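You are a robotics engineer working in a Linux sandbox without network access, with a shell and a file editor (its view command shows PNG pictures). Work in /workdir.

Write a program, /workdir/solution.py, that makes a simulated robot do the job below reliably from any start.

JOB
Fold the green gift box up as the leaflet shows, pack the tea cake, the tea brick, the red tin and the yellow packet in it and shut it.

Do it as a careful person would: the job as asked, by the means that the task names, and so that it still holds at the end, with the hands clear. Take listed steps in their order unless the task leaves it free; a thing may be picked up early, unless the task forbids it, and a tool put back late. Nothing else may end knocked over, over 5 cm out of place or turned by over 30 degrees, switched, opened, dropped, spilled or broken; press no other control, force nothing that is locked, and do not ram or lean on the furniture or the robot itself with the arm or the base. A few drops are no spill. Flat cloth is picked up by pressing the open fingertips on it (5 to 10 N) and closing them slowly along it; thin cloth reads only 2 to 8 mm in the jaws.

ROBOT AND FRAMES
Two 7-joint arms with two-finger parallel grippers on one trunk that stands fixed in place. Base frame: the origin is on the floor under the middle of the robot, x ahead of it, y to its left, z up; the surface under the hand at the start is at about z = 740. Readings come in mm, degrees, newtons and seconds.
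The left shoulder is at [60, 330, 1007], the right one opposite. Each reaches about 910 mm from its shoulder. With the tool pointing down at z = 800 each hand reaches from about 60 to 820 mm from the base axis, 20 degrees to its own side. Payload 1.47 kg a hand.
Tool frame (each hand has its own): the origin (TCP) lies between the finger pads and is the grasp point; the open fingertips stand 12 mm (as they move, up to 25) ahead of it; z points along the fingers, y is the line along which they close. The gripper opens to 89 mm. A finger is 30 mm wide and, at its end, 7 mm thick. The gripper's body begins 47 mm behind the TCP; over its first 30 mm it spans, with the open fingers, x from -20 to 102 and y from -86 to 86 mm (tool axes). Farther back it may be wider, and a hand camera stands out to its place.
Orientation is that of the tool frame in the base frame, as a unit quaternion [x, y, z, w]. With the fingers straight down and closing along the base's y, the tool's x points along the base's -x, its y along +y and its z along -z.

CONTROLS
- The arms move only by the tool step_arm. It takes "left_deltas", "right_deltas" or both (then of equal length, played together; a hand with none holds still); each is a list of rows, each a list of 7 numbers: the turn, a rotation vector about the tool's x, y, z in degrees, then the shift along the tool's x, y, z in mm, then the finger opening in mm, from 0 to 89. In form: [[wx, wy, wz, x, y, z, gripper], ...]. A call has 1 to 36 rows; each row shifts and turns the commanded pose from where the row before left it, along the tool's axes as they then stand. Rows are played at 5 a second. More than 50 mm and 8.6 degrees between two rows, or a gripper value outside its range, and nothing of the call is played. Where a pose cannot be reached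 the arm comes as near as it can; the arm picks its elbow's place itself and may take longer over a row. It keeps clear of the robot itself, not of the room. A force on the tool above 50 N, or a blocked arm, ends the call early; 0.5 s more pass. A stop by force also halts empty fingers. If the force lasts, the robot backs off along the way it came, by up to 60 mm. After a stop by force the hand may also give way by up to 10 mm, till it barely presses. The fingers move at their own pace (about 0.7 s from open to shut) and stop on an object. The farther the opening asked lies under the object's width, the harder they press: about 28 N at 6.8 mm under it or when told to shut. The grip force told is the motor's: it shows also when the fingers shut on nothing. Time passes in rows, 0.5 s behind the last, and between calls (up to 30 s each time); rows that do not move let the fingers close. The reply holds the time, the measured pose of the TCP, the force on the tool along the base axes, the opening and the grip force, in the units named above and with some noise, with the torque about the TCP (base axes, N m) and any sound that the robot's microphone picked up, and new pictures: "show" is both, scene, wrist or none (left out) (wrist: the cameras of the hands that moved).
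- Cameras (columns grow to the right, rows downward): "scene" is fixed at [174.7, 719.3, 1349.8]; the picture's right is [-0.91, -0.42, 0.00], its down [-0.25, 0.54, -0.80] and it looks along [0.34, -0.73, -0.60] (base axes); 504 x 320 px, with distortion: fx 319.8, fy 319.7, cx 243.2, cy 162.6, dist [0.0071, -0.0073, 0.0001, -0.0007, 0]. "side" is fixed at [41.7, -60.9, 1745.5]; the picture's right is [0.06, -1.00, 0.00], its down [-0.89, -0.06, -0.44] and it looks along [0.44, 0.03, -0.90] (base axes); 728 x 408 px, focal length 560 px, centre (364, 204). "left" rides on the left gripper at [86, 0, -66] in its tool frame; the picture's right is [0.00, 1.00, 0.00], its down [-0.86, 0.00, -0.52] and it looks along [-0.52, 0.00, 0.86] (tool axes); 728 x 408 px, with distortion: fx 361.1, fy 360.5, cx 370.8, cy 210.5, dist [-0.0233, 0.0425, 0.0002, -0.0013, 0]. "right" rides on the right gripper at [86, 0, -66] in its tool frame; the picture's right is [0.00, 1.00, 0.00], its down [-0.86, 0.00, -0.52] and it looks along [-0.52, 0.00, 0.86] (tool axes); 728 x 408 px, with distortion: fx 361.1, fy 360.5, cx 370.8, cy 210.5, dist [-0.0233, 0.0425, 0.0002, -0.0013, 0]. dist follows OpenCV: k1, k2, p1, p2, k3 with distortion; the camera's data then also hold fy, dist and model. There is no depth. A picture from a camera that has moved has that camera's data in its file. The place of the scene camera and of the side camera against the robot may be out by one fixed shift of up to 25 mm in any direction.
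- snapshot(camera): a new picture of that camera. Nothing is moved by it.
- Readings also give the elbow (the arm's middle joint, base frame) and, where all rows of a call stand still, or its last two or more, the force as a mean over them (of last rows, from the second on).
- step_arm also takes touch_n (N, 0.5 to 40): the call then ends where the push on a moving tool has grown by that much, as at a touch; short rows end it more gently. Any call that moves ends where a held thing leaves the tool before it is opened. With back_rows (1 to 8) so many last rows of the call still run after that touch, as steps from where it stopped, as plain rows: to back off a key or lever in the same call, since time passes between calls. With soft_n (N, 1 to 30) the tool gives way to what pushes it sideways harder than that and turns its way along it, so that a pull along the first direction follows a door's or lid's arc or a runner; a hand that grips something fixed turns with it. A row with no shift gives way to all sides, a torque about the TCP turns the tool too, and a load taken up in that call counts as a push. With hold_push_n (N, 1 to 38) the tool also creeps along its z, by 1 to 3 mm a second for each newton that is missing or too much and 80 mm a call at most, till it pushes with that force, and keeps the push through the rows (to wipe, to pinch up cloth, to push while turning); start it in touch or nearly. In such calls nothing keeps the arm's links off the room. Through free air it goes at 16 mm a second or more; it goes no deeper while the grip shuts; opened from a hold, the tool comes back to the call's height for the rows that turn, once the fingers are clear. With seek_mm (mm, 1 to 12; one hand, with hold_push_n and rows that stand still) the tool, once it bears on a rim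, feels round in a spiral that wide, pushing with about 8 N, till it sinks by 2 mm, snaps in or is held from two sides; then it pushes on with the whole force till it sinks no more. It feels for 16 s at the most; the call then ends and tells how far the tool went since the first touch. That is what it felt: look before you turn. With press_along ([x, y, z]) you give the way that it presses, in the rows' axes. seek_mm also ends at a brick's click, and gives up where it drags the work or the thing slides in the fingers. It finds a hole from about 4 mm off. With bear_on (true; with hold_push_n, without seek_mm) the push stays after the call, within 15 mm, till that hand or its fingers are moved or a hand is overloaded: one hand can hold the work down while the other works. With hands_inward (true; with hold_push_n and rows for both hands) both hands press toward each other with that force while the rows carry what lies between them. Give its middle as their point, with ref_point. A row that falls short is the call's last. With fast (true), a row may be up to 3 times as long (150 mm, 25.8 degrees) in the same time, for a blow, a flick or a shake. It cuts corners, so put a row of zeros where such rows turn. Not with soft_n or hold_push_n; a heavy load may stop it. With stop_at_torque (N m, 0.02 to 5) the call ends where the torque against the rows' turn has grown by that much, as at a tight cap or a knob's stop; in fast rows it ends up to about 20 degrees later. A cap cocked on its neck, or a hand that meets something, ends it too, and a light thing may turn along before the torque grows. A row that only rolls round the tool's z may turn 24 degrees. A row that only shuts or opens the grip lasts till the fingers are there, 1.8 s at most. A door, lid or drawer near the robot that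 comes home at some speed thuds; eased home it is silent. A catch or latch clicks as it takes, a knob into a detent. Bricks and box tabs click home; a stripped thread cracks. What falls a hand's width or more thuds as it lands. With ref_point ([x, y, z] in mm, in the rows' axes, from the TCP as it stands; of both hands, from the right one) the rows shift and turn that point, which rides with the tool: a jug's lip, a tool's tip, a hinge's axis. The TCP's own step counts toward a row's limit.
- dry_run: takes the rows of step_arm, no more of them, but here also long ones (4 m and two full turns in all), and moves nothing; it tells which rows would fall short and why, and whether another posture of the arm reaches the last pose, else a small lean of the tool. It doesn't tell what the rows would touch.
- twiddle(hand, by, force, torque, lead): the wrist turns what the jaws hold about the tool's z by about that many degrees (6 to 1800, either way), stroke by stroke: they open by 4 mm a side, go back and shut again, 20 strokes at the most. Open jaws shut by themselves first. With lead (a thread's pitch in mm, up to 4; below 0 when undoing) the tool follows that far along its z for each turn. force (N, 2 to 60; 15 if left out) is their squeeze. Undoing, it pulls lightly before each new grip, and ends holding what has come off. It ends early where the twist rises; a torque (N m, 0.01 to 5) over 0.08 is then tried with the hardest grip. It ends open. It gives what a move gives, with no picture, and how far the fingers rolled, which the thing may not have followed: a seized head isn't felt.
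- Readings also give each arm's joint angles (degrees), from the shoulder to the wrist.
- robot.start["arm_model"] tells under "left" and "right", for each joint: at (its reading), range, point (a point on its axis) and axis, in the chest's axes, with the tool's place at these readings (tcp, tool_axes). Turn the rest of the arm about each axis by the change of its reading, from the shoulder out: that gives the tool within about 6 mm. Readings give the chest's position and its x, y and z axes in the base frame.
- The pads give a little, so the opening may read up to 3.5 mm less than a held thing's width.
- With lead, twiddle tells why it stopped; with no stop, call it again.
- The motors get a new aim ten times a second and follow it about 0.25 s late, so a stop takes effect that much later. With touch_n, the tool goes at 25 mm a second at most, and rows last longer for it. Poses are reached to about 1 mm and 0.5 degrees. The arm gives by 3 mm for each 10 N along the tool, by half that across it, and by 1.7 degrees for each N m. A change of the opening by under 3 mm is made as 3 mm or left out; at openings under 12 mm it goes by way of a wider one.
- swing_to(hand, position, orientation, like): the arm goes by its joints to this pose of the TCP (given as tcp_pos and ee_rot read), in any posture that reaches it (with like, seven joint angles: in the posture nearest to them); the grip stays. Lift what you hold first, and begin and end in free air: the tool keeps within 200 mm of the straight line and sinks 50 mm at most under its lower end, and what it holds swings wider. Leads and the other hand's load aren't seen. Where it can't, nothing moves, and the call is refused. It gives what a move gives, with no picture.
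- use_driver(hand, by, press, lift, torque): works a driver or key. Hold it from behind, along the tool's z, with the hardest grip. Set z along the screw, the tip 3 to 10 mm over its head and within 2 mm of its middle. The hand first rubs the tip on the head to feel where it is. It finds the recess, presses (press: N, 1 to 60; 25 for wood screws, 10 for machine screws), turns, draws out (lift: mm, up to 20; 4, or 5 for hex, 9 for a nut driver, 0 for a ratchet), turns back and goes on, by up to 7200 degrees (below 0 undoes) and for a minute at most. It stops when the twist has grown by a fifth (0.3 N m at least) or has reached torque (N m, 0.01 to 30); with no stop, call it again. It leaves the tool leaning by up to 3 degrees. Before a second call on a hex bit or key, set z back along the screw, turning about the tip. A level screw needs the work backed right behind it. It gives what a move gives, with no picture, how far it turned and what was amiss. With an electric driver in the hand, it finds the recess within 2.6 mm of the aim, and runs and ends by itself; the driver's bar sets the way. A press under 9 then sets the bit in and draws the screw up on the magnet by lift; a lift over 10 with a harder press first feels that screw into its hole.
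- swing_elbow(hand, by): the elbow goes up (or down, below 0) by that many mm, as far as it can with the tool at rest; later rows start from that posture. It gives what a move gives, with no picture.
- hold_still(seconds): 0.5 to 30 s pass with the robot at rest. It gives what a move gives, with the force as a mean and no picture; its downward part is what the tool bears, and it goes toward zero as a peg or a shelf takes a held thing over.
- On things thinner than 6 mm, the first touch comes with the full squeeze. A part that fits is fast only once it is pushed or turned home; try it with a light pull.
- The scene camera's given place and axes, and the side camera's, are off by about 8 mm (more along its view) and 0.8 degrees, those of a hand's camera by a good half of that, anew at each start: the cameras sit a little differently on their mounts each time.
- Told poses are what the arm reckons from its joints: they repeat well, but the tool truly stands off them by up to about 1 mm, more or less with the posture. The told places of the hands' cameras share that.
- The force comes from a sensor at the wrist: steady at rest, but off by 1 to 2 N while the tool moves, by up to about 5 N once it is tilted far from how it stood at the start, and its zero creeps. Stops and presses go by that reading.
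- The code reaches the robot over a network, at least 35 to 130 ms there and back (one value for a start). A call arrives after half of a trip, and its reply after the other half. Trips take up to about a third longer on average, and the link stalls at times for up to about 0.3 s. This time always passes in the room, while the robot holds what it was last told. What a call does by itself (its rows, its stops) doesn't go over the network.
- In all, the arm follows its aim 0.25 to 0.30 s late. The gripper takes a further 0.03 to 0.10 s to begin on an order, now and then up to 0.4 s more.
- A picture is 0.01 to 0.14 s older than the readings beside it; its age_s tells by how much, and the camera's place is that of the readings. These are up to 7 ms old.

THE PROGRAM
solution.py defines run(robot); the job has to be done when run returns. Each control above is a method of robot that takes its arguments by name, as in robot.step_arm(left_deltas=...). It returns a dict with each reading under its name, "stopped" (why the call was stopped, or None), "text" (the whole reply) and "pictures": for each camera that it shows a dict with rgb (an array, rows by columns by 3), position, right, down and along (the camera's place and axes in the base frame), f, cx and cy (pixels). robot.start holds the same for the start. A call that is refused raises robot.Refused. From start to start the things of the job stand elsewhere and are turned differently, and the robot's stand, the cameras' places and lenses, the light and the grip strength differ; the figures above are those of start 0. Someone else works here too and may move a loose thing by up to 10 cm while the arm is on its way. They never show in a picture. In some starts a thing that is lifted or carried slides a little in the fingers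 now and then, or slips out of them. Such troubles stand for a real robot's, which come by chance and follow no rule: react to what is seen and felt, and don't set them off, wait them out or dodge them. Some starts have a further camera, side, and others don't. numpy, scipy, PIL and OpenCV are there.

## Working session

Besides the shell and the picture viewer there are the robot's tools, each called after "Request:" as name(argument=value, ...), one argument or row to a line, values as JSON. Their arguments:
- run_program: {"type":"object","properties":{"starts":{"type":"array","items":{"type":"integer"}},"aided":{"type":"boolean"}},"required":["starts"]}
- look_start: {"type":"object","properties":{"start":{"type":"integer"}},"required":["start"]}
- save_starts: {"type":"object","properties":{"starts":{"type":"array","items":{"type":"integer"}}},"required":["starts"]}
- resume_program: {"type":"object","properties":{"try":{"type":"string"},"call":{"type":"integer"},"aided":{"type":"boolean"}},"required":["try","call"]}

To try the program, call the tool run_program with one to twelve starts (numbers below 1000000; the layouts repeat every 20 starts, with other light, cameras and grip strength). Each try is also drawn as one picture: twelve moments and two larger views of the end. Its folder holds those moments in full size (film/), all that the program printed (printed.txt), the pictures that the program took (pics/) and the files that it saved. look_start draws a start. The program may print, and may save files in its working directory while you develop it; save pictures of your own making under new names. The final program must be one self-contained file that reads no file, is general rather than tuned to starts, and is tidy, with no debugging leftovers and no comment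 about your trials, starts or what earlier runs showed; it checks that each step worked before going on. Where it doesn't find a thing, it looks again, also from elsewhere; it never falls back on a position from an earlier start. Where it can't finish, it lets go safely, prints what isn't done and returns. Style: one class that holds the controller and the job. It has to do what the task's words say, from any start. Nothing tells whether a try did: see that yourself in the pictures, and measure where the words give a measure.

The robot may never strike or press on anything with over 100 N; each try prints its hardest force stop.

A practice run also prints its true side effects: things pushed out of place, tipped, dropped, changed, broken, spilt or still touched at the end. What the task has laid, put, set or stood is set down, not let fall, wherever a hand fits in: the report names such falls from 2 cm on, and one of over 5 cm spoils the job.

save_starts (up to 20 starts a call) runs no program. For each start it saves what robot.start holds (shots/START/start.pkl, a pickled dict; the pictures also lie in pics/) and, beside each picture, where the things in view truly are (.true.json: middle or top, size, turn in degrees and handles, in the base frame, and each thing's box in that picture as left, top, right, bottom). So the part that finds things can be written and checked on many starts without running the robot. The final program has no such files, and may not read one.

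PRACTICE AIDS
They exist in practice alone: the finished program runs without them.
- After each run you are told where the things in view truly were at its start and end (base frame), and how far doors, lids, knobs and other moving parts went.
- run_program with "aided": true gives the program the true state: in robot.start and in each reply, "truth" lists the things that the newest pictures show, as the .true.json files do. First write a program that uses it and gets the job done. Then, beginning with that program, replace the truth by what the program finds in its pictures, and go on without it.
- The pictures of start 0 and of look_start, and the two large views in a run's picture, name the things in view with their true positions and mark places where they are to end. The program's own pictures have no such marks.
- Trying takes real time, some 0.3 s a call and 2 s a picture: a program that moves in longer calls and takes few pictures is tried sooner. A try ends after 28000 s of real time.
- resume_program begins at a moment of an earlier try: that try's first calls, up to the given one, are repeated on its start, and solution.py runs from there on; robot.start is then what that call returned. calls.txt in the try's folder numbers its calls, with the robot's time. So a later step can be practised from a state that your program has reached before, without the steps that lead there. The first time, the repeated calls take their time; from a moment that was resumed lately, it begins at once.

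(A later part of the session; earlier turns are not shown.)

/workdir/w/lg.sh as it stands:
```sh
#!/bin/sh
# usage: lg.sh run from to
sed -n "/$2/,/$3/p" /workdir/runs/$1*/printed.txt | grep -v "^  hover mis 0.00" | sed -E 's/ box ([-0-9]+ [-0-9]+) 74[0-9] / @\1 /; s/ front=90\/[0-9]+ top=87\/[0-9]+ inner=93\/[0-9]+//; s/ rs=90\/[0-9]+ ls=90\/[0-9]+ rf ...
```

```bash
cd /workdir; w/lg.sh 079_start157 "== shut the lid t=1057" "== shut the lid t=1460" | sed -E 's/vs truth.*vs last/last/; s/front=90 top=87 inner=93//; s/rs=90.*lfe=90//' | sed -n 5,36p; for f in runs/079_*/printed.txt; do echo $(echo $f | cut -c15-17) $(grep -E "^  second" $f | sed -E 's/ +/ /g; s/ second (.) \[ ?-?([0-9.]+) +[-0-9.]+ +([0-9.]+) ?\] F\[ ?-?([0-9.]+) +[-0-9.]+ +([-0-9.]+) ?\].*/\1 \2,\3 F\4,\5 |/' | head -4); done; grep -E "Trouble|CUT" runs/079_*/printed.txt | grep -v start157 | cut -c1-170; grep -h "^touch" runs/079_*/printed.txt | cut -c1-11 | tr '\n' ' ';  grep -h "^survey" runs/079_*/printed.txt | cut -c7-12 | tr '\n' ' '
```

```text
 look mis 0.003 last 1.7 -1.4 1.2  back=19 tuck=81  rbe=94 lbe=87 rw=83 lw=85
pair 28 ('left', 22, 22, 67, 0, 0, 0)
 press l [ 1.2 -82.3 47.4] F[ 1.2 -2.2 19.8] g37.3
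 hover mis 0.027 last 3.1 7.7 -1.3
 shift 9.9
Trouble while trying to shut the lid: the box seems to have moved.
 look mis 0.003 last 0.1 -0.6 0.0  back=18 tuck=81  rbe=93 lbe=87 rw=83 lw=85
== shut the lid t=1149 cpu=199
pair 25 ('left', 22, 20, 62, 0, 0, 0)
 press l [ 1.2 -82.1 48.3] F[ 1.3 -3.3 17.8] g36.7
 spread r [-58.7 35.1 36. ] F[-0.3 -0.3 0. ] g0.0
 look mis 0.003 last 2.4 -2.0 1.1  back=18 tuck=81  rbe=94 lbe=87 rw=82 lw=85
pair 24 ('left', 22, 18, 67, 0, 0, 0)
 press l [ 0.8 -82.2 48.5] F[ 1.4 -2.4 19.6] g36.7
 hover mis 0.018 last -1.5 7.2 -0.1
 shift 7.5
 caught r [ 0. 15.6 128.2] F[1.6 3.6 1.8] g26.5
Trouble while trying to shut the lid: the lid's wings catch on the sides.
 look mis 0.006 last 4.7 1.2 2.5  back=33 lid=24 tuck=80  rbe=92 lbe=84 rw=80 lw=87
== shut the lid t=1254 cpu=216
pair 21 ('left', 22, 16, 62, 0, 0, 0)
 press l [ 1.3 -81.9 48. ] F[ 1.2 -3.9 19. ] g36.7
 hover mis 0.016 last -1.5 -1.7 -0.3
 spread r [-57.4 33.8 35.3] F[0.2 0. 0. ] g0.0
plan left 22 False 4
 look mis 0.005 last 2.6 -4.5 0.9  back=38 lid=19 tuck=81  rbe=94 lbe=86 rw=78 lw=86
pair 27 ('left', 22, 22, 67, 0, 0, 0)
 press l [ 0.4 -83. 48.7] F[ 0.9 -2.8 18.7] g37.3
 hover mis 0.037 last 3.2 6.2 -2.3
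 shift 10.2
 caught r [ -0.8 15.9 126.5] F[-0.2 2.3 1.5] g35.6
Trouble while trying to shut the lid: the lid's wings catch on the sides.
140 l 44.,23.3 F9.6,13.8 | r 47.8,24.6 F6.3,12.1 | l 50.2,22.8 F3.,2.8 | r 50.8,21.5 F2.,4. |
141 r 43.6,25.5 F7.8,12.8 | r 47.5,25.5 F6.2,12.8 | l 49.9,22.4 F4.,1.7 | r 51.5,20.9 F2.1,4.4 |
144 r 44.8,24.9 F10.1,14.1 | l 48.,24.9 F6.1,11.7 | r 47.4,22.2 F3.7,2.5 | r 51.3,20.8 F3.,3.5 |
147 l 36.7,26. F8.9,12.9 | l 47.6,27.9 F7.8,14.9 | l 51.7,26.7 F12.8,15.5 | l 50.1,28.2 F9.5,17.8 |
148 r 45.8,24.9 F9.5,14.2 | l 48.2,25.1 F6.2,11.9 | r 42.9,22.2 F3.2,2.5 | r 49.8,22. F1.1,4.3 |
151 r 43.3,25.8 F8.1,11.4 | l 49.5,24.8 F6.8,13.3 | l 46.6,22.5 F4.4,1.4 | r 46.8,20.6 F2.7,3.9 |
153 l 44.3,23. F7.9,14.2 | r 48.1,25.2 F5.9,11.4 | r 48.6,21.8 F3.3,2.1 | r 52.3,22.9 F3.7,3.1 |
154 l 45.2,25.3 F9.5,12.7 | r 48.8,23.9 F7.2,12.4 | l 50.8,22.6 F4.1,2.3 | r 51.,22. F2.2,4.5 |
155 r 42.5,25.1 F8.3,13.7 | l 49.,25.5 F6.1,12.4 | r 41.6,22. F4.3,2.1 | r 51.9,22.9 F1.3,5. |
156 r 44.7,25.3 F8.4,12.5 | l 48.2,25.6 F6.,12.8 | l 47.7,23. F3.2,2.3 | r 49.4,22.8 F1.,4.7 |
157 r 46.1,25. F6.8,13.6 | l 46.1,25.6 F7.,12.7 | l 51.4,22.7 F2.9,2.6 | r 48.3,21.4 F2.6,3.1 |
158 r 45.8,24.6 F9.8,13.6 | l 47.1,25.8 F6.,12.4 | r 50.1,22.8 F3.9,2.8 | r 49.2,22.1 F1.6,4.9 |
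runs/079_start141/printed.txt:CUT [] stopped in row 9 (right hand): the force on the tool passed its limit at 50 N (the readings are from after the stop); the commanded p
runs/079_start141/printed.txt:Trouble while trying to raise the right side: a hand met too much resistance.
runs/079_start154/printed.txt:Trouble while trying to pack the red tin: something is in the way of the red tin.
touch 740.5 touch 740.0 touch 739.9 touch 740.4 touch 740.7 touch 741.1 touch 740.4 touch 740.5 touch 740.4 touch 740.3 touch 740.8 touch 740.3  741.2  740.0  739.9  740.3  740.6  740.8  740.2  740.5  740.5  740.4  740.9  740.3 
```

```bash
cd /workdir; ls src; wc -l src/*; cat src/10_const.py src/12_model.py
```

```text
00_head.py
05_dev.py
10_const.py
12_model.py
20_arm.py
24_vision.py
25_see.py
28_hold.py
30_fold.py
40_pack.py
50_shut.py
60_job.py
90_dev.py
    64 src/00_head.py
    23 src/05_dev.py
    22 src/10_const.py
   127 src/12_model.py
   371 src/20_arm.py
   171 src/24_vision.py
   183 src/25_see.py
   127 src/28_hold.py
   298 src/30_fold.py
   105 src/40_pack.py
   104 src/50_shut.py
    72 src/60_job.py
    24 src/90_dev.py
  1691 total
# Balls that cover a hand, its camera and its wrist: x, y, z in the tool frame and the radius.
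HAND_BALLS = [(0, -22, -78, 35), (0, 22, -78, 35), (0, 0, -115, 44), (-40, 0, -105, 27), (95, 0, -82, 26),
              (62, 0, -118, 16), (0, 0, -155, 44), (0, 0, -195, 48), (0, 0, -245, 54)]
TRUNK_RADIUS = 100.0
MOST_GIVE = 35.0  # An arm that stays much farther behind its aim counts as blocked.
PAD_GIVE = 0.5  # How far the fingertips give under a light press.
LEAFLET_WIDTH, LEAFLET_HEIGHT, LEAFLET_LEAN = 420.0, 265.0, 28.0

CARD, WALL, LID = 3.0, 50.0, 153.0
# A crease springs back to about three fifths of the angle that it was bent to.
# The wings and the tuck stay a little short of square, for their spring is what holds the lid shut.
SIDES = [Flap("right side", np.array([86.5, 0, 1.5]), X, 47.5, 153), Flap("left side", np.array([-86.5, 0, 1.5]), -X, 47.5, 153)]
WINGS = [Flap("right wing", np.array([82, 219, 1.5]), X, 39, 143), Flap("left wing", np.array([-82, 219, 1.5]), -X, 39, 143)]
TUCK = Flap("tuck", np.array([0, 281.5, 1.5]), Y, 40, 140)
FRONT = Flap("front", np.array([0, -81.6, 1.5]), -Y, 100, 90)
INNER = Flap("inner", np.array([0, -135, 2]), -Y, 46.5, 180)
EAR_OVERFOLD = {1: 152, -1: 145}
# The creases that stay fixed once the front wall's tabs are home.
LOCKED = {"front": 90, "top": 87, "inner": 93, "right side": 90, "left side": 90, "right front ear": 90, "left front ear": 90}
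# How far each crease has to stay bent for the next steps to work.
LEAST_FOLD = {"right side": 86, "left side": 86, "right back ear": 85, "left back ear": 85, "right front ear": 78, "left front ear": 78,
              "front": 82, "right wing": 80.5, "left wing": 80.5, "tuck": 73, "back": 82}

def mirrored(half):
    """The outline of a panel that is symmetric in x, from its right half."""
    return half + [(-x, y) for x, y in half[::-1]]


def both_sides(name, parent, outline):
    return {"right " + name: (parent.format("right"), outline),
            "left " + name: (parent.format("left"), [(-x, y) for x, y in outline[::-1]])}


# The flat blank: each panel's parent and outline. Its crease runs from the first corner to the last, the panel to the right.
PANELS = {"floor": (None, mirrored([(86.5, -81.6), (86.5, 81.6)])),
          "front": ("floor", mirrored([(-89, -81.6), (-89, -128.7)])),
          "top": ("front", mirrored([(-85, -128.7), (-84.5, -135.4)])),
          "inner": ("top", mirrored([(-84.5, -135.4), (-81.5, -181.5), (-66, -181.5), (-63, -184.5), (-33, -184.5), (-30, -181.5)])),
          "back": ("floor", mirrored([(87.3, 81.6), (87.3, 128.5)])),
          "lid": ("back", mirrored([(83, 128.5), (83, 281.5)])),
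          "tuck": ("lid", mirrored([(78, 281.5), (66, 322)])),
          **both_sides("side", "floor", [(86.5, -78.2), (134.2, -78.2), (134.2, 78.2), (86.5, 78.2)]),
          **both_sides("front ear", "{} side", [(90.5, -78.2), (90.5, -138.8), (122.3, -138.8), (132.4, -119.5), (132.4, -78.2)]),
          **both_sides("back ear", "{} side", [(132.4, 78.2), (132.4, 112.5), (122.5, 132.8), (90.5, 132.8), (90.5, 78.2)]),
          **both_sides("wing", "lid", [(82, 135.8), (91, 137.5), (105, 149.5), (113.5, 162), (121.5, 178.5), (121.5, 261.2), (82, 276.5)])}
WOOD = np.array([160, 115, 62])  # Pictures are balanced so that the table has this colour.

# A hand camera's picture, free of distortion: its colours, where they are not hidden, and the camera's lens, place and axes.
Sight = namedtuple("Sight", "hand rgb clear lens place axes")
# Where a pattern matches best (base frame), and how well on a scale up to 1.
Match = namedtuple("Match", "score spot heading")


def ramp(value, low, high):
    return np.clip((value - low) / (high - low), 0, 1)


def shares(rgb):
    return np.moveaxis(rgb / (rgb.sum(axis=-1, keepdims=True) + 10), -1, 0)


def greenness(rgb):
    red, green, _ = shares(rgb)
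    return ramp(green - red, -0.095, 0.08)


def redness(rgb):
    red, green, blue = shares(rgb)
    return ramp(red - 2 * green + blue, 0, 0.08)


def yellowness(rgb):
    _, green, blue = shares(rgb)
    return ramp(green - blue, 0.18, 0.22) * (1 - greenness(rgb))


def whiteness(rgb):
    return ramp(shares(rgb)[2], 0.22, 0.25) * ramp(greenness(rgb), 0.9, 0.6) * (1 - redness(rgb)) * ramp(rgb[..., 1], 70, 100)


def woodness(rgb):
    return ramp(np.abs(shares(rgb) - shares(WOOD)[:, None, None]).max(axis=0), 0.055, 0.035)


def plainness(rgb):
    """A brown ground, in light or in shade, without print on it."""
    red, green, blue = np.moveaxis(cv2.morphologyEx(rgb, cv2.MORPH_CLOSE, np.ones((13, 13))) + 1, -1, 0)
    brown = (np.abs(green / red - 0.66) < 0.16) & (np.abs(green / red - blue / green - 0.16) < 0.17) & (red > 45)
    return brown * np.maximum(ramp(rgb[..., 0] / red, 0.6, 0.94), rgb[..., 1] > 0.92 * rgb[..., 0])


def spans(x, y, length, width, grown=0.0):
    return (np.abs(x) < length / 2 + grown) & (np.abs(y) < width / 2 + grown)


# Patterns tell, at places in a thing's own frame, where a colour should be and where it should not, once or several times.

def blank_pattern(x, y):
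    inside = spans(x, y + 3, 268, 272) | spans(x, y - 218, 242, 100) | spans(x, y - 50, 166, 466) | spans(x, y - 300, 144, 42)
    return inside, spans(x, y - 68, 268, 506, 25) & ~inside


def leaflet_pattern(x, y):
    """The white margin along the leaflet's foot; x points to its back."""
    inside = spans(x - 10, y, 20, LEAFLET_WIDTH)
    return inside, spans(x + 5, y, 50, LEAFLET_WIDTH + 120) & ~inside


def edge_pattern(x, y):
    """The table's front edge."""
    return spans(x - 12, y, 24, 1000), spans(x + 12, y, 24, 1000)


def rim(beyond):
    return np.abs(beyond + 3.5) < 3.5, np.abs(beyond - 3.5) < 3.5


def round_rim(diameter):
    return lambda x, y: rim(np.hypot(x, y) - diameter / 2)


def square_rim(length, width):
    return lambda x, y: rim(np.maximum(np.abs(x) - length / 2, np.abs(y) - width / 2))


def brick_pattern(x, y):
    """The brick has the table's colour: what shows there are its emblem and the two words under it."""
    emblem = (np.hypot(x / 8.5, (y - 7.5) / 7.5) < 1) & (y < 7.5)
    words = [spans(x + at, y + 6.6, 17, 5.4) for at in (10, -10)]
    blank = ~spans(x, y - 5, 21, 13) & ~spans(x, y + 6.6, 40, 8)
    return blank & spans(x, y - 6, 36, 20), emblem, blank & spans(x + 14, y + 6.6, 22, 18), words[0], blank & spans(x - 14, y + 6.6, 22, 18), words[1]


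# What shows of a thing: a pattern in a colour at some heights, the turn that leaves it the same, the least score to trust
# and whether it only shows against the green card.
Sign = namedtuple("Sign", "colour pattern heights period least on_card", defaults=[False])
# A tea: its width and length, the turn that leaves it the same (0: any), its place in the box and its signs.
Tea = namedtuple("Tea", "name width length symmetry place signs")
TEAS = [Tea("tea cake", 56, 56, 0, (-36, -31), [Sign(whiteness, round_rim(56), [15], 1, 0.55)]),
        Tea("tea brick", 42, 58, 180, (38, -30), [Sign(woodness, square_rim(58, 42), [22], 180, 0.6, True),
                                                   Sign(plainness, brick_pattern, [19], 360, 0.22)]),
        Tea("red tin", 53, 53, 0, (-36, 37), [Sign(redness, round_rim(53), [CARD, 21], 1, 0.38)]),
        Tea("yellow packet", 50, 50, 90, (37, 38.5), [Sign(yellowness, square_rim(50, 50), [CARD, 21], 90, 0.38)])]

SPARE_GAP, SQUEEZE = 24, 5  # How much wider than a tea the fingers open, and how much narrower they aim to hold it.

OVERVIEWS = [(420, 270), (600, 380), (330, 440)]
PLACE_DOUBT = {"x": 100, "y": 100, "yaw": 20}
MOUNT_DOUBT = dict(enumerate([5, 5, 7, 0.5, 0.5, 0.5]))
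```

```bash
cd /workdir; cat src/28_hold.py src/30_fold.py
```

```text
    # ---- holding and sliding the box

    @staticmethod
    def pressing(spot, away, lean, lift=0.0, gap=60):
        """Open fingertips on the card at a spot, or so high over it, with the hand leaning one way."""
        return Pose(spot + (15 * sind(lean) + lift) * Z, aim(-cosd(lean) * Z - sind(lean) * away, away), gap)

    def press(self, hand, down, force):
        """Sets a hovering hand on the card and pushes with a force (box frame), as far as the arm brings it up."""
        self.move(hand, [down._replace(tip=down.tip + 8 * Z)], step=25)
        force = force * min(1, (MOST_GIVE - 3) / np.linalg.norm(self.give(hand, force)))
        self.move(hand, [down._replace(tip=down.tip + lift) for lift in (3 * Z, self.give(hand, force))], step=4)
        if self.state["stopped"] or self.force(hand)[2] < -0.4 * force[2]:
            self.rep('no press', [hand], []) #D
            raise Failure("the box is not under the hand as it should be")
        lacking = force + self.force(hand)
        if np.linalg.norm(lacking) > 4:
            self.push_more(hand, lacking)
        self.rep('press', [hand], []) #D

    def push_more(self, hand, force):
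        """Adds a force to the push of a hand."""
        at = self.pose(hand, aimed=False).tip
        beyond = self.pose(hand).tip - at + self.give(hand, force)
        self.move(hand, [self.pose(hand)._replace(tip=at + beyond * min(1, MOST_GIVE / np.linalg.norm(beyond)))], step=2)

    def hold_down(self, choices, force):
        """One hand presses the card to the table while the other goes to its work; gives that hand and its way's label.

        A choice holds a spot to press on, the way that the hand may lean, its opening and the other hand's ways.
        """
        (holder, worker), (down, label) = self.best_pair([
            ([(self.pressing(spot, away, lean, 0, gap), [self.pressing(spot, away, lean, lift, gap) for lift in (70, 0)])
              for lean in (15, 30, 0)], ways) for spot, away, gap, ways in choices], force)
        return self.take_places(holder, worker, down, force), label

    def take_places(self, holder, worker, down, force):
        """Follows two plans: one hand goes to press on the box, then the other, which is given, to its work."""
        self.holder = holder.hand
        self.confirm(self.travel(holder))
        self.press(holder.hand, down, force)
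        self.confirm(self.travel(worker, alone=False))
        return worker.hand

    def let_go(self, hand, wider=4):
        now = self.pose(hand, aimed=False)
        now = now._replace(gap=min(max(now.gap, self.width(hand)) + wider, 89))
        self.move(hand, [now] * (1 + wider // 4) + [now._replace(tip=now.tip + 70 * Z)], step=25)

    def slid(self, points, slide, share=1.0):
        """Where points of the box come to (base frame) when it is slid by x and y and turned about its middle."""
        middle = self.to_base([0, 68, 0])
        return (self.to_base(points) - middle) @ turn(Z, share * slide[2]).T + middle + share * np.array([*slide[:2], 0])

    def best_slide(self):
        """The least slide that brings every flap within easy reach and clear of the leaflet, with the box on the table."""
        edges = np.array([flap.crease + flap.length * flap.out for flap in (*SIDES, *WINGS, TUCK, INNER)]
                         + [(x, y, 0) for x in (-125, 125) for y in (-115, 115)])
        body = np.array([(x, y, 0) for x in (-85, 85) for y in (-85, 240)])
        shoulders = np.array([self.chain[hand]["points"][0, :2] for hand in HANDS])

        def cost(slide):
            points = self.slid(edges, slide)
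            reach = np.linalg.norm(points[:, None, :2] - shoulders, axis=2).min(axis=1)
            faults = [reach.max() - 665, 300 - reach.min(), 235 - points[:, 0].min(), 55 - self.from_leaflet(points).min(),
                      3 * (abs(wrap(self.yaw + slide[2], 180)) - 28), 2 * (self.table_edge + 15 - self.slid(body, slide)[:, 0].min())]
            # Both arms have to reach the lid, and they get in each other's way there if it points away from the robot.
            stretch = cdist(self.slid([[0, 219, 0]], slide)[:, :2], shoulders).max() - 675
            askew = np.degrees(np.arcsin(-sind(self.yaw + slide[2]))) - 14
            effort = np.hypot(*slide[:2]) + 4 * abs(slide[2]) + (240 if max(self.folds.values()) > 60 else 120) * any(slide)
            return 10 * np.maximum(faults, 0).sum() + 5 * max(stretch, 0) + 8 * max(askew, 0) + effort

        return min(product(range(-210, 100, 15), range(-90, 91, 30), range(-30, 31, 5)), key=cost) if self.slides < 7 else (0, 0, 0)

    def slide_box(self, slide):
        """Slides the blank under both hands."""
        toward = turn(Z, -self.yaw) @ -X

        def way(y, lean):
            down = self.pressing(np.array([0, y, CARD]) + 25 * toward, toward, lean)
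            return [down._replace(tip=down.tip + 70 * Z)] + [
                Pose(self.to_box(self.slid(down.tip, slide, share)), turn(Z, share * slide[2]) @ down.axes, down.gap) for share in np.linspace(0, 1, 5)]

        # The farther apart the hands are, the less they slip in turning it.
        spots = [(front, back) for front in (-105, -20)[self.folds["front"] > 10:] for back in (255, 205)]
        plans, ways = self.best_pair([[[(way(y, lean),) * 2 for lean in (0, 12, 24)] for y in pair] for pair in spots])
        self.slides += 1
        for plan, way in zip(plans, ways):
            self.confirm(self.travel(plan, alone=plan is plans[0]))
            self.press(plan.hand, way[1], -12 * Z)
        self.move_both({plan.hand: [pose._replace(tip=pose.tip + self.give(plan.hand, 5 * unit(way[-1].tip - way[1].tip + 1e-3 * Z) - 12 * Z))
                                    for pose in way[2:]] for plan, way in zip(plans, ways)}, step=8, swing=2)
        self.rep('slid', HANDS, []) #D
        for hand in HANDS:
            self.let_go(hand)
        origin = self.slid(np.zeros(3), slide)
        self.expect({"x": origin[0], "y": origin[1], "yaw": self.yaw + slide[2]})

    def leeway(self, spots, slide):
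        """How far teas at these spots would be out of the way of the sliding blank, and of the fingers at its flaps."""
        swept = np.vstack([self.slid(self.corners, slide, share) for share in np.linspace(0, 1, 8)])
        fingers = self.slid(np.array([flap.crease + (flap.length + 14) * flap.out + along * np.cross(flap.out, Z)
                                      for flap in (*SIDES, *WINGS, TUCK, INNER) for along in (-25, 0, 25)]), slide)
        return np.minimum(cdist(spots, swept[:, :2]).min(axis=1) - 42, cdist(spots, fingers[:, :2]).min(axis=1) - 52)

    def in_the_way(self, slide):
        return [tea for tea in TEAS if tea.name in self.teas and not self.set_down.get(tea.name)
                and self.leeway([self.teas[tea.name].spot], slide)[0] < 0]

    def has_room(self):
        slide = self.best_slide()
        return not any(slide) and not self.in_the_way(slide)

    def make_room(self):
        """Sets teas aside that lie in the way, and slides the blank to where it can be folded."""
        slide = self.best_slide()
        log("slide", slide) #D
        for tea in self.in_the_way(slide):
            spots = self.teas[tea.name].spot + np.array(list(product(range(-200, 201, 10), repeat=2)))
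            others = [seen.spot for name, seen in self.teas.items() if name != tea.name] + [self.box_middle()]
            spare = np.min([self.leeway(spots, slide) - 34, cdist(spots, others).min(axis=1) - 105, spots[:, 0] - self.table_edge - 70,
                            560 - np.abs(spots[:, 1]), self.from_leaflet(np.c_[spots, np.full(len(spots), self.table)]) - 110], axis=0)
            aside = spots[np.argmin(cdist(spots, [self.teas[tea.name].spot])[:, 0] - 10 * np.minimum(spare, 0))]
            self.carry(tea, self.to_box([*aside, self.table]), self.corners[:, 2].max() + 25, [None])
        if any(slide):
            self.slide_box(slide)

    # ---- folding

    @staticmethod
    def at_edge(flap, angle, lean, gap, below=0.0, offset=0.0):
        """An open hand, leaning outward, whose outer finger meets a flap with its pad so far past the edge."""
        radial, normal = cosd(angle) * flap.out + sind(angle) * Z, cosd(angle) * Z - sind(angle) * flap.out
        along, across = -sind(lean) * flap.out - cosd(lean) * Z, cosd(lean) * flap.out - sind(lean) * Z
        edge = flap.crease + flap.length * radial - (1.5 if below else 0.7) * normal
        corner = edge + below * (along if angle + lean < 90 else -radial)
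        return Pose(corner - across * gap / 2 + offset, aim(along, np.cross(flap.out, Z)), gap)

    def on_edge(self, hand, flap, angle, lean, gap, below, inward, upward):
        """The same, pushing toward the crease and round it with these forces."""
        force = upward * (cosd(angle) * Z - sind(angle) * flap.out) - inward * (cosd(angle) * flap.out + sind(angle) * Z)
        return self.at_edge(flap, angle, lean, gap, below, self.give(hand, force) + 0.1 * (force @ flap.out) * flap.out)

    def outline(self, flap, steps):
        """The way points of some steps (see on_edge), after one above the flap's edge."""
        return [self.at_edge(flap, 0, 6, steps[0][2], 0, 15 * flap.out + 50 * Z)] + [self.at_edge(flap, *step[:4]) for step in steps]

    def feel_edge(self, hand, flap, gap):
        """Slides a fingertip over the table up to a flat flap's edge; gives the flap as it was felt to lie."""
        self.move(hand, [self.at_edge(flap, 0, 6, gap, 0, 10 * flap.out + up * Z) for up in (4, 4, -1.5, -1.5)])
        for inward in (3, 7, 11):
            self.move(hand, [self.at_edge(flap, 0, 6, gap, 0, self.give(hand, -3 * (Z + flap.out)) - Z - inward * flap.out)] * 2, step=4)
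            self.rep('edge', [hand], []) #D
            push, off = self.force(hand) @ flap.out, self.pose(hand, aimed=False).tip - self.at_edge(flap, 0, 6, gap).tip
            if push > 5 and off[2] < 1.5:
                return flap._replace(crease=flap.crease + (off @ flap.out + 0.1 * push) * flap.out)
        raise Failure(f"the edge of the {flap.name} is not felt")

    def pry(self, hand, flap, lift):
        """Pushes a finger's pad against a flat flap's edge and lifts it by the friction there, so that a finger fits under it.

        Gives the flap as it was felt to lie.
        """
        gap, (angle, lean, last_gap) = lift[0][2], lift[-1][:3]
        for push in (16, 18, 20):
            felt = flap = self.feel_edge(hand, flap, gap)
            for _ in range(3):
                self.move(hand, [self.on_edge(hand, felt, 0, 6, gap, 0, 16, -5)] * 3, step=4)
                self.rep('preload', [hand], []) #D
                lacking = push - self.force(hand) @ flap.out
                felt = felt._replace(crease=felt.crease - np.clip(0.4 * lacking, -2, 4) * flap.out)
                if -2 < lacking < 1.5:
                    break
            self.move(hand, [self.on_edge(hand, felt, *step) for step in lift], step=3.5, swing=4)
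            self.rep('first', [hand], [flap.name, 'front', 'top'][:1 + 2 * (flap.name == 'inner')]) #D
            self.rest(hand)
            laden = self.force(hand)
            self.move(hand, [self.on_edge(hand, felt, angle - 15, 0.6 * lean, last_gap, 0, 3, 0),
                             self.at_edge(felt, 0.45 * angle, 0.45 * lean, last_gap, 0, 13 * flap.out)], step=9)
            self.rest(hand)
            log('   laden', laden, self.force(hand)) #D
            if np.linalg.norm(laden - self.force(hand)) > 1.2:
                return felt
        raise Failure(f"the {flap.name} slips off the finger")

    def feel_crease(self, hand, flap):
        """Slides a finger's pad down a nearly upright flap till its tip bears on the crease; gives the flap as it was felt to lie."""
        foot, outward = self.at_edge(flap, 78, 12, 24, flap.length - 3.5), sind(78) * flap.out - cosd(78) * Z
        self.move(hand, [self.at_edge(flap, 78, 12, 24, 10, 2 * outward), foot._replace(tip=foot.tip + 2 * outward)], step=8)
        for inward in (0, 3, 6, 9, 12):
            self.move(hand, [foot._replace(tip=foot.tip + self.give(hand, -8 * flap.out) - inward * flap.out)] * 3, step=4)
            push, off = self.force(hand) @ flap.out, self.pose(hand, aimed=False).tip - foot.tip
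            self.rep('foot %.1f %.1f' % (push, off @ outward + 0.1 * push), [hand], [flap.name]) #D
            if push > 8:
                felt = flap._replace(crease=flap.crease + (off @ outward + 0.1 * push) * flap.out)
                self.move(hand, [self.at_edge(felt, 78, 12, 24, below, 2 * outward) for below in (flap.length - 3.5, 10)], step=8)
                return felt
        raise Failure(f"the crease of the {flap.name} is not felt")

    @staticmethod
    def strokes(flap, lean):
        """Steps (see on_edge) that lift a flap off the table by its edge, and then bend it over by its face."""
        gap = min(flap.length + 8, 56)
        lift = [(0, np.degrees(3.6 / gap), gap, 0, 18, -2), (8, -3, gap, 0, 21, 2), (16, -2, gap + 4, 0, 24, 4),
                (25, 3, gap + 4, 0, 21, 4), (35, 8, gap + 4, 0, 19, 4), (45, 13, gap + 4, 0, 18, 4)]
        # Beyond 140 degrees a side's ears bear on the floor, and it takes more force.
        bend = [(15, 6, gap, 10, 3, 0), (25, 8, gap, 10, 7, 2), (35, 10, 40, 10, 8, 4), (50, 12, 32, 10, 6, 4), (65, 12, 24, 10, 5, 3),
                *((angle, 12 + (lean - 12) * share, 17, 11 - share, 0, 4 + 2 * share + np.clip(angle - 140, 0, 5) * ("side" in flap.name))
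                  for angle, share in zip([*np.linspace(78, 124, 5), *np.linspace(132, flap.overfold, 3)], (0.2, 0.5, 0.8, *[1] * 5)))]
        return lift, bend

    def raise_flap(self, flap):
        """Holds the box down with one hand, while the other raises a flap and creases it, further if it sprang back too far."""
        def ways(offset):
            shifted = flap._replace(crease=flap.crease + offset, overfold=flap.overfold + further)
            return [((shifted, lean), self.outline(shifted, sum(self.strokes(shifted, lean), []))) for lean in (16, 5, 27)]

        angle, middle, along = self.folds[flap.name], np.array([*flap.crease[:2], CARD]), np.cross(flap.out, Z)
        further = np.clip(1.5 * (LEAST_FOLD[flap.name] - angle), 1, 4) if angle > 60 else 0
        # The farther the holding hand is off the line of the push, the more the box tends to turn under it.
        hand, (flap, lean) = self.hold_down([
            (middle - 115 * flap.out, -flap.out, 60, ways(0)),
            *((middle - 108 * flap.out + 12 * way, unit(way - flap.out), 60, ways(-12 * way)) for way in (along, -along)),
            *((middle - 92 * flap.out + 44 * way, way, 80, ways(-24 * way)) for way in (along, -along))], 9 * flap.out - 38 * Z)
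        lift, bend = self.strokes(flap, lean)
        bend = [step for step in bend if step[0] > min(angle, 70) - 25]
        if angle < 14:
            flap = self.pry(hand, flap, lift)
        else:
            self.move(hand, [self.at_edge(flap, *bend[0][:4], 10 * flap.out + 45 * Z)], step=10)
        self.push_more(OTHER[hand], 8 * Z - 4 * flap.out)
        self.move(hand, [self.at_edge(flap, *bend[0][:4], 10 * flap.out)], step=10)
        self.move(hand, [self.on_edge(hand, flap, *step) for step in bend[:-8]], step=6, swing=4)
        flap = self.feel_crease(hand, flap)
        self.move(hand, [self.on_edge(hand, flap, *step) for step in bend[-8:-3]], step=6, swing=4)
        self.move(hand, [self.on_edge(hand, flap, *step) for step in bend[-3:]], step=1.5)
        self.rep('second', [hand], [flap.name]) #D
        self.state = self.robot.hold_still(seconds=8)
        self.move(hand, [self.at_edge(flap, *step[:4]) for step in bend[-4:-9:-1]], step=5)
        self.move(hand, [self.at_edge(flap, 66, 8, 30, 10, up * Z) for up in (0, 40)], step=12)
        self.let_go(OTHER[hand])
        self.expect({flap.name: 0.6 * flap.overfold})

    @staticmethod
    def ear_way(side, end, wall, ear):
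        """Way points for shut fingers to push an ear in; side and end are signs along x and y, wall and ear the creases' angles."""
        up, inward = cosd(wall) * side * X + sind(wall) * Z, cosd(wall) * Z - sind(wall) * side * X

        def pose(angle, clear=0.0, rise=0.0):
            along, normal = cosd(angle) * end * Y + sind(angle) * inward, cosd(angle) * inward - sind(angle) * end * Y
            roll = np.clip(angle, 45, 135) - 90
            facing = cosd(roll) * side * X + sind(roll) * end * Y
            tip = np.array([side * 86.5, end * 78.2, 1.5]) + 18 * up + 36 * along - (9 + clear) * normal
            return Pose(tip + rise * Z, aim(-Z, side * facing), 0)

        push = [pose(angle) for angle in np.linspace(0, EAR_OVERFOLD[end] + 8 * (ear > 60), 10)]
        return [pose(min(ear, -25), 22, 50), pose(min(ear, -25), 22), *push, pose(110), pose(76, 6), pose(76, 6, 55)]

    def fold_ears(self, end):
        """Turns in the two ears at the front (-1) or the back (1), as far as they aren't yet."""
        ears = {f"{name} {'back' if end > 0 else 'front'} ear": (side, self.folds[name + " side"]) for name, side in (("right", 1), ("left", -1))}
        ways = {name: self.ear_way(side, end, wall, self.folds[name]) for name, (side, wall) in ears.items() if not self.folded(name)}
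        spots = [110] if end < 0 else [-105, 220] if self.folds["front"] < 10 else [220]
        hand, _ = self.hold_down([(np.array([0, y, CARD]), np.sign(y) * Y, 60, [(None, sum(ways.values(), []))]) for y in spots], -30 * Z)
        for name, way in ways.items():
            self.move(hand, way[:1] * 2)
            if not self.move(hand, way[1:2], step=5, touch_n=8):
                raise Failure(f"the fingers come down on the {name}")
            self.turned.add(name)
            self.move(hand, way[2:-3], step=12)
            self.rep('over', [hand], [name]) #D
            self.state = self.robot.hold_still(seconds=6)
            self.move(hand, way[-3:], step=20)
            self.expect({name: 90})
        self.let_go(OTHER[hand])

    @staticmethod
    def forward_at(angle):
        """The way that a front panel points when it is raised by an angle."""
        return sind(angle) * Z - cosd(angle) * Y

    def over_wall(self, wall, gap, offset=0.0, lean=0.0):
        """Fingers, leaning inward, that reach down to just over the front wall's top crease, the outer pad on the card."""
        up = self.forward_at(90 + lean)
        tip = FRONT.crease + 47.1 * self.forward_at(wall) + 0.7 * up + max(gap - CARD, 0) / 2 * np.cross(up, X)
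        return Pose(tip + offset, aim(-up, -X), gap)

    def rolling(self, wall, bend):
        """The inner finger pushes the inner wall with the edge of its pad, while the outer one backs the front wall.

        wall is the front wall's angle, bend that of the two creases along its top together.
        """
        lengths = (47.1, 6.7, np.interp(bend, [80, 110, 150], [24, 34, 43]), 4.5)
        pad = FRONT.crease - 3 * (Y + Z) + sum(length * self.forward_at(wall + angle)
                                               for length, angle in zip(lengths, (0, min(0.8 * bend, 97), bend, bend - 90)))
        lean, inward = np.interp(bend, [60, 80, 98, 140], [10, 22, 22, 0]), self.forward_at(wall + 90)
        across = self.forward_at(180 - lean)
        gap = ((pad - FRONT.crease) @ inward + CARD / 2) / (across @ inward)
        return Pose(pad - gap / 2 * across, aim(self.forward_at(270 - lean), -X), gap)

    def squaring_way(self):
        """Way points for shut fingers to push both sides upright, which lean out after their ears were turned."""
        over = self.corners[:, 2].max() + 20
        return [Pose(np.array([side * x, -45, z]), aim(-Z, -X), 0) for side in (1, -1)
                for x, z in ((130, over), (130, 38), (112, 38), *[(100, 38)] * 3, (120, 38), (120, over))]

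    def at_inner(self, wall, gap, reach, lean=0.0):
        """The same fingers, but so far up the inner wall."""
        return self.over_wall(wall, gap, 6.7 * self.forward_at(wall + 10) + reach * self.forward_at(90 + lean), lean)

    def creasing_ways(self, wall, bend):
        """Way points to stand the front panels up by the inner wall, to pinch them lower down and to fold the front wall out from there."""
        if wall + bend < 50:
            wall, reach, lean = 33, 31, -6
            enter = [self.at_edge(FRONT._replace(length=chord), angle, 12, 40, 11) for angle, chord in
                     ((9, 108), (9, 97), (14, 94), (22, 92), (35, 90))] + [self.at_inner(wall, 40, reach, lean)]
        else:
            reach, lean = 20, 0
            outside = min(self.corners[:, 1].min() - 10 - self.at_inner(wall, CARD, 0).tip[1], -10)
            enter = [(pose := self.at_inner(wall, 75, reach))._replace(tip=pose.tip + outside * Y + up * Z) for up in (65, 0)]
        stand = [self.at_inner(wall, gap, reach, lean) for gap in (40, 30, 20, 12, 0, 0, 0)]
        stand += [self.at_inner(angle, 0, reach - 1) for angle in np.linspace(wall, 80, 5)[1:]]
        stand += [self.at_inner(80, gap, reach - 1) for gap in (0, 16, 16)] + [self.at_inner(76, 16, reach - 1, 12)]
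        # The lean keeps the fingertip out of the groove of the inner crease on its way down.
        pinch = [self.over_wall(76, 16, 0, 12)] * 2 + [self.over_wall(80, gap) for gap in (16, 16, 0, 0, 0)]
        crease = [self.over_wall(angle, 0, -inward * self.forward_at(angle), lean) for angle, lean, inward in
                  ((89, 0, 0), (89, 0, 0), (70, 0, 0), (55, 0, 1), (40, 3, 2), (25, 8, 3), (10, 18, 3), *[(10, 20, 3)] * 4, (28, 18, 0), (45, 16, 0))]
        return enter + stand, pinch, crease

    def rolling_ways(self):
        """Way points to get behind the creased front wall, to push it up and to roll the inner wall down."""
        push = [self.rolling(*angles) for angles in ((45, 60), (58, 70), (70, 78), (80, 83), (87, 86))]
        behind = ([self.over_wall(45, 56, up * Z - 14 * Y, 6) for up in (0, 0, 65)]
                  + [push[0]._replace(tip=push[0].tip - 25 * Y + up * Z) for up in (45, -5)])
        return behind, push, [self.rolling(*angles) for angles in ((88, 94), (88, 104), (88, 116), (89, 128), (90, 140), (90, 150))]

    @staticmethod
    def astride(gap, offset=0.0):
        """Fingers down at the foot of the upright front wall, the outer one on its outer face."""
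        return Pose(np.array([0, -83.1 + max(gap, 10) / 2, 4.5]) + offset, aim(-Z, -X), gap)

    def pinch_top(self, hand, way):
        """Pinches the front panels down to the wall's top crease; a fingertip that stays higher would bend the wrong one."""
        for outward in (0, 5, 10):
            self.move(hand, [pose._replace(tip=pose.tip - outward * Y * (pose is way[0])) for pose in way], step=8)
            if self.width(hand) > 2 * CARD or self.pose(hand, aimed=False).tip[2] < way[-1].tip[2] + 4:
                return
            self.rep('high', [hand], ['front', 'top', 'inner']) #D
            self.move(hand, [self.over_wall(80, 16, 10 * Z)] * 3)
        raise Failure("a fingertip catches on the inner crease")

    def roll_front(self):
        """Raises the front wall and rolls the inner wall down over the ears; gives the hand, which is then astride the two.

        The inner wall only gets over the ears if the wall's top crease gives first, so that one is broken in beforehand.
        """
        wall, bend = self.folds["front"], self.folds["top"] + self.folds["inner"]
        lift = [(angle, lean, 56, 0, push, 2 * (angle > 0)) for angle, lean, push in
                ((0, 3.7, 18), (6, -1, 20), (14, -1, 22), (25, 4, 22), (35, 9, 20), (45, 15, 20), (56, 22, 20))]
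        square, pried = self.squaring_way(), self.outline(INNER, lift) if wall + bend < 50 else []
        (stand, pinch, crease), (behind, push, roll) = self.creasing_ways(wall, bend), self.rolling_ways()
        hand = self.hold_floor(square + pried + stand + pinch + crease + behind + push + roll, -9 * Y - 36 * Z)
        names = ['front', 'top', 'inner', 'right side', 'left side', 'right front ear', 'left front ear'] #D
        self.move(hand, square + (pried or stand)[:1], step=25)
        self.rep('square', [hand], names) #D
        if 2 * wall + bend < 14:
            self.pry(hand, INNER, lift)
        self.push_more(OTHER[hand], 9 * Y + 10 * Z)
        self.move(hand, stand, step=8)
        self.pinch_top(hand, pinch)
        self.rep('pinch', [hand], names) #D
        if 0.5 * CARD < self.width(hand) < 2 * CARD:
            self.move(hand, crease, step=5)
            self.move(hand, behind, step=20)
        elif self.width(hand) > 2 * CARD and not pried:
            # A top crease that is broken in already folds up under the pinch.
            self.move(hand, [self.over_wall(80, 56, up * Z - 8 * Y) for up in (0, 0, 0, 45)] + behind[-2:], step=20)
        else:
            raise Failure("the front wall is not between the fingers")
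        self.rep('behind', [hand], names) #D
        self.move(hand, push, step=10)
        self.rep('up', [hand], names) #D
        if not self.move(hand, roll, step=4, touch_n=24) and self.pose(hand, aimed=False).tip[2] > 18:
            self.rep('jam', [hand], names) #D
            raise Failure("the inner wall catches on the ears")
        self.rep('roll', [hand], names) #D
        return hand

    def hold_floor(self, way, force):
        return self.hold_down([(np.array([0, 45, CARD]), Y, 30, [(None, way)])], force)[0]

    def clamp(self, hand):
        """Pinches the inner wall to the front wall; while its tabs stick on the floor, the pinch is eased up and rocked."""
        self.push_more(OTHER[hand], 6 * Y - 6 * Z)
        self.move(hand, [self.astride(gap) for gap in (26, 26, 20, 20, 14, 14, 0, 0, 0, 0)])
        for _ in range(4):
            self.rep('clamp', [hand], ['front', 'top', 'inner']) #D
            if self.width(hand) < 2 * CARD:
                raise Failure("the front wall is not between the fingers")
            if self.width(hand) < 11:
                return
            self.move(hand, [self.astride(0, offset) for offset in (10 * Z, 10 * Z - 5 * Y, -5 * Y, 0, 0, 0)], step=2)
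        raise Failure("the inner wall sticks on the floor")

    def fold_front(self):
        """Folds the inner wall down against the front wall, then presses on their top till both tabs have clicked home."""
        self.locked, self.clicks = {}, 0
        if self.folds["front"] < 78:
            hand = self.roll_front()
        else:
            way = [self.astride(56, up * Z - 4 * Y) for up in (80, 6)]
            hand = self.hold_floor(way, -26 * Z)
            self.move(hand, way, step=15)
        self.clamp(hand)
        self.move(hand, [self.astride(30, up * Z - 10 * Y) for up in (3, 3, 60)], step=25)
        for x, force in ((0, 25), (48, 35), (-48, 35)):
            if self.clicks < 2:
                self.move(hand, [self.astride(0, x * X + 60 * Z)] * 4)
                self.press(hand, self.astride(0, x * X + 45.5 * Z), -force * Z)
                self.move(hand, [self.astride(0, x * X + 60 * Z)], step=10)
        self.rep('home %d' % self.clicks, [hand], ['front', 'top', 'inner']) #D
        self.let_go(OTHER[hand])
        self.locked = LOCKED
        self.expect(LOCKED)
```

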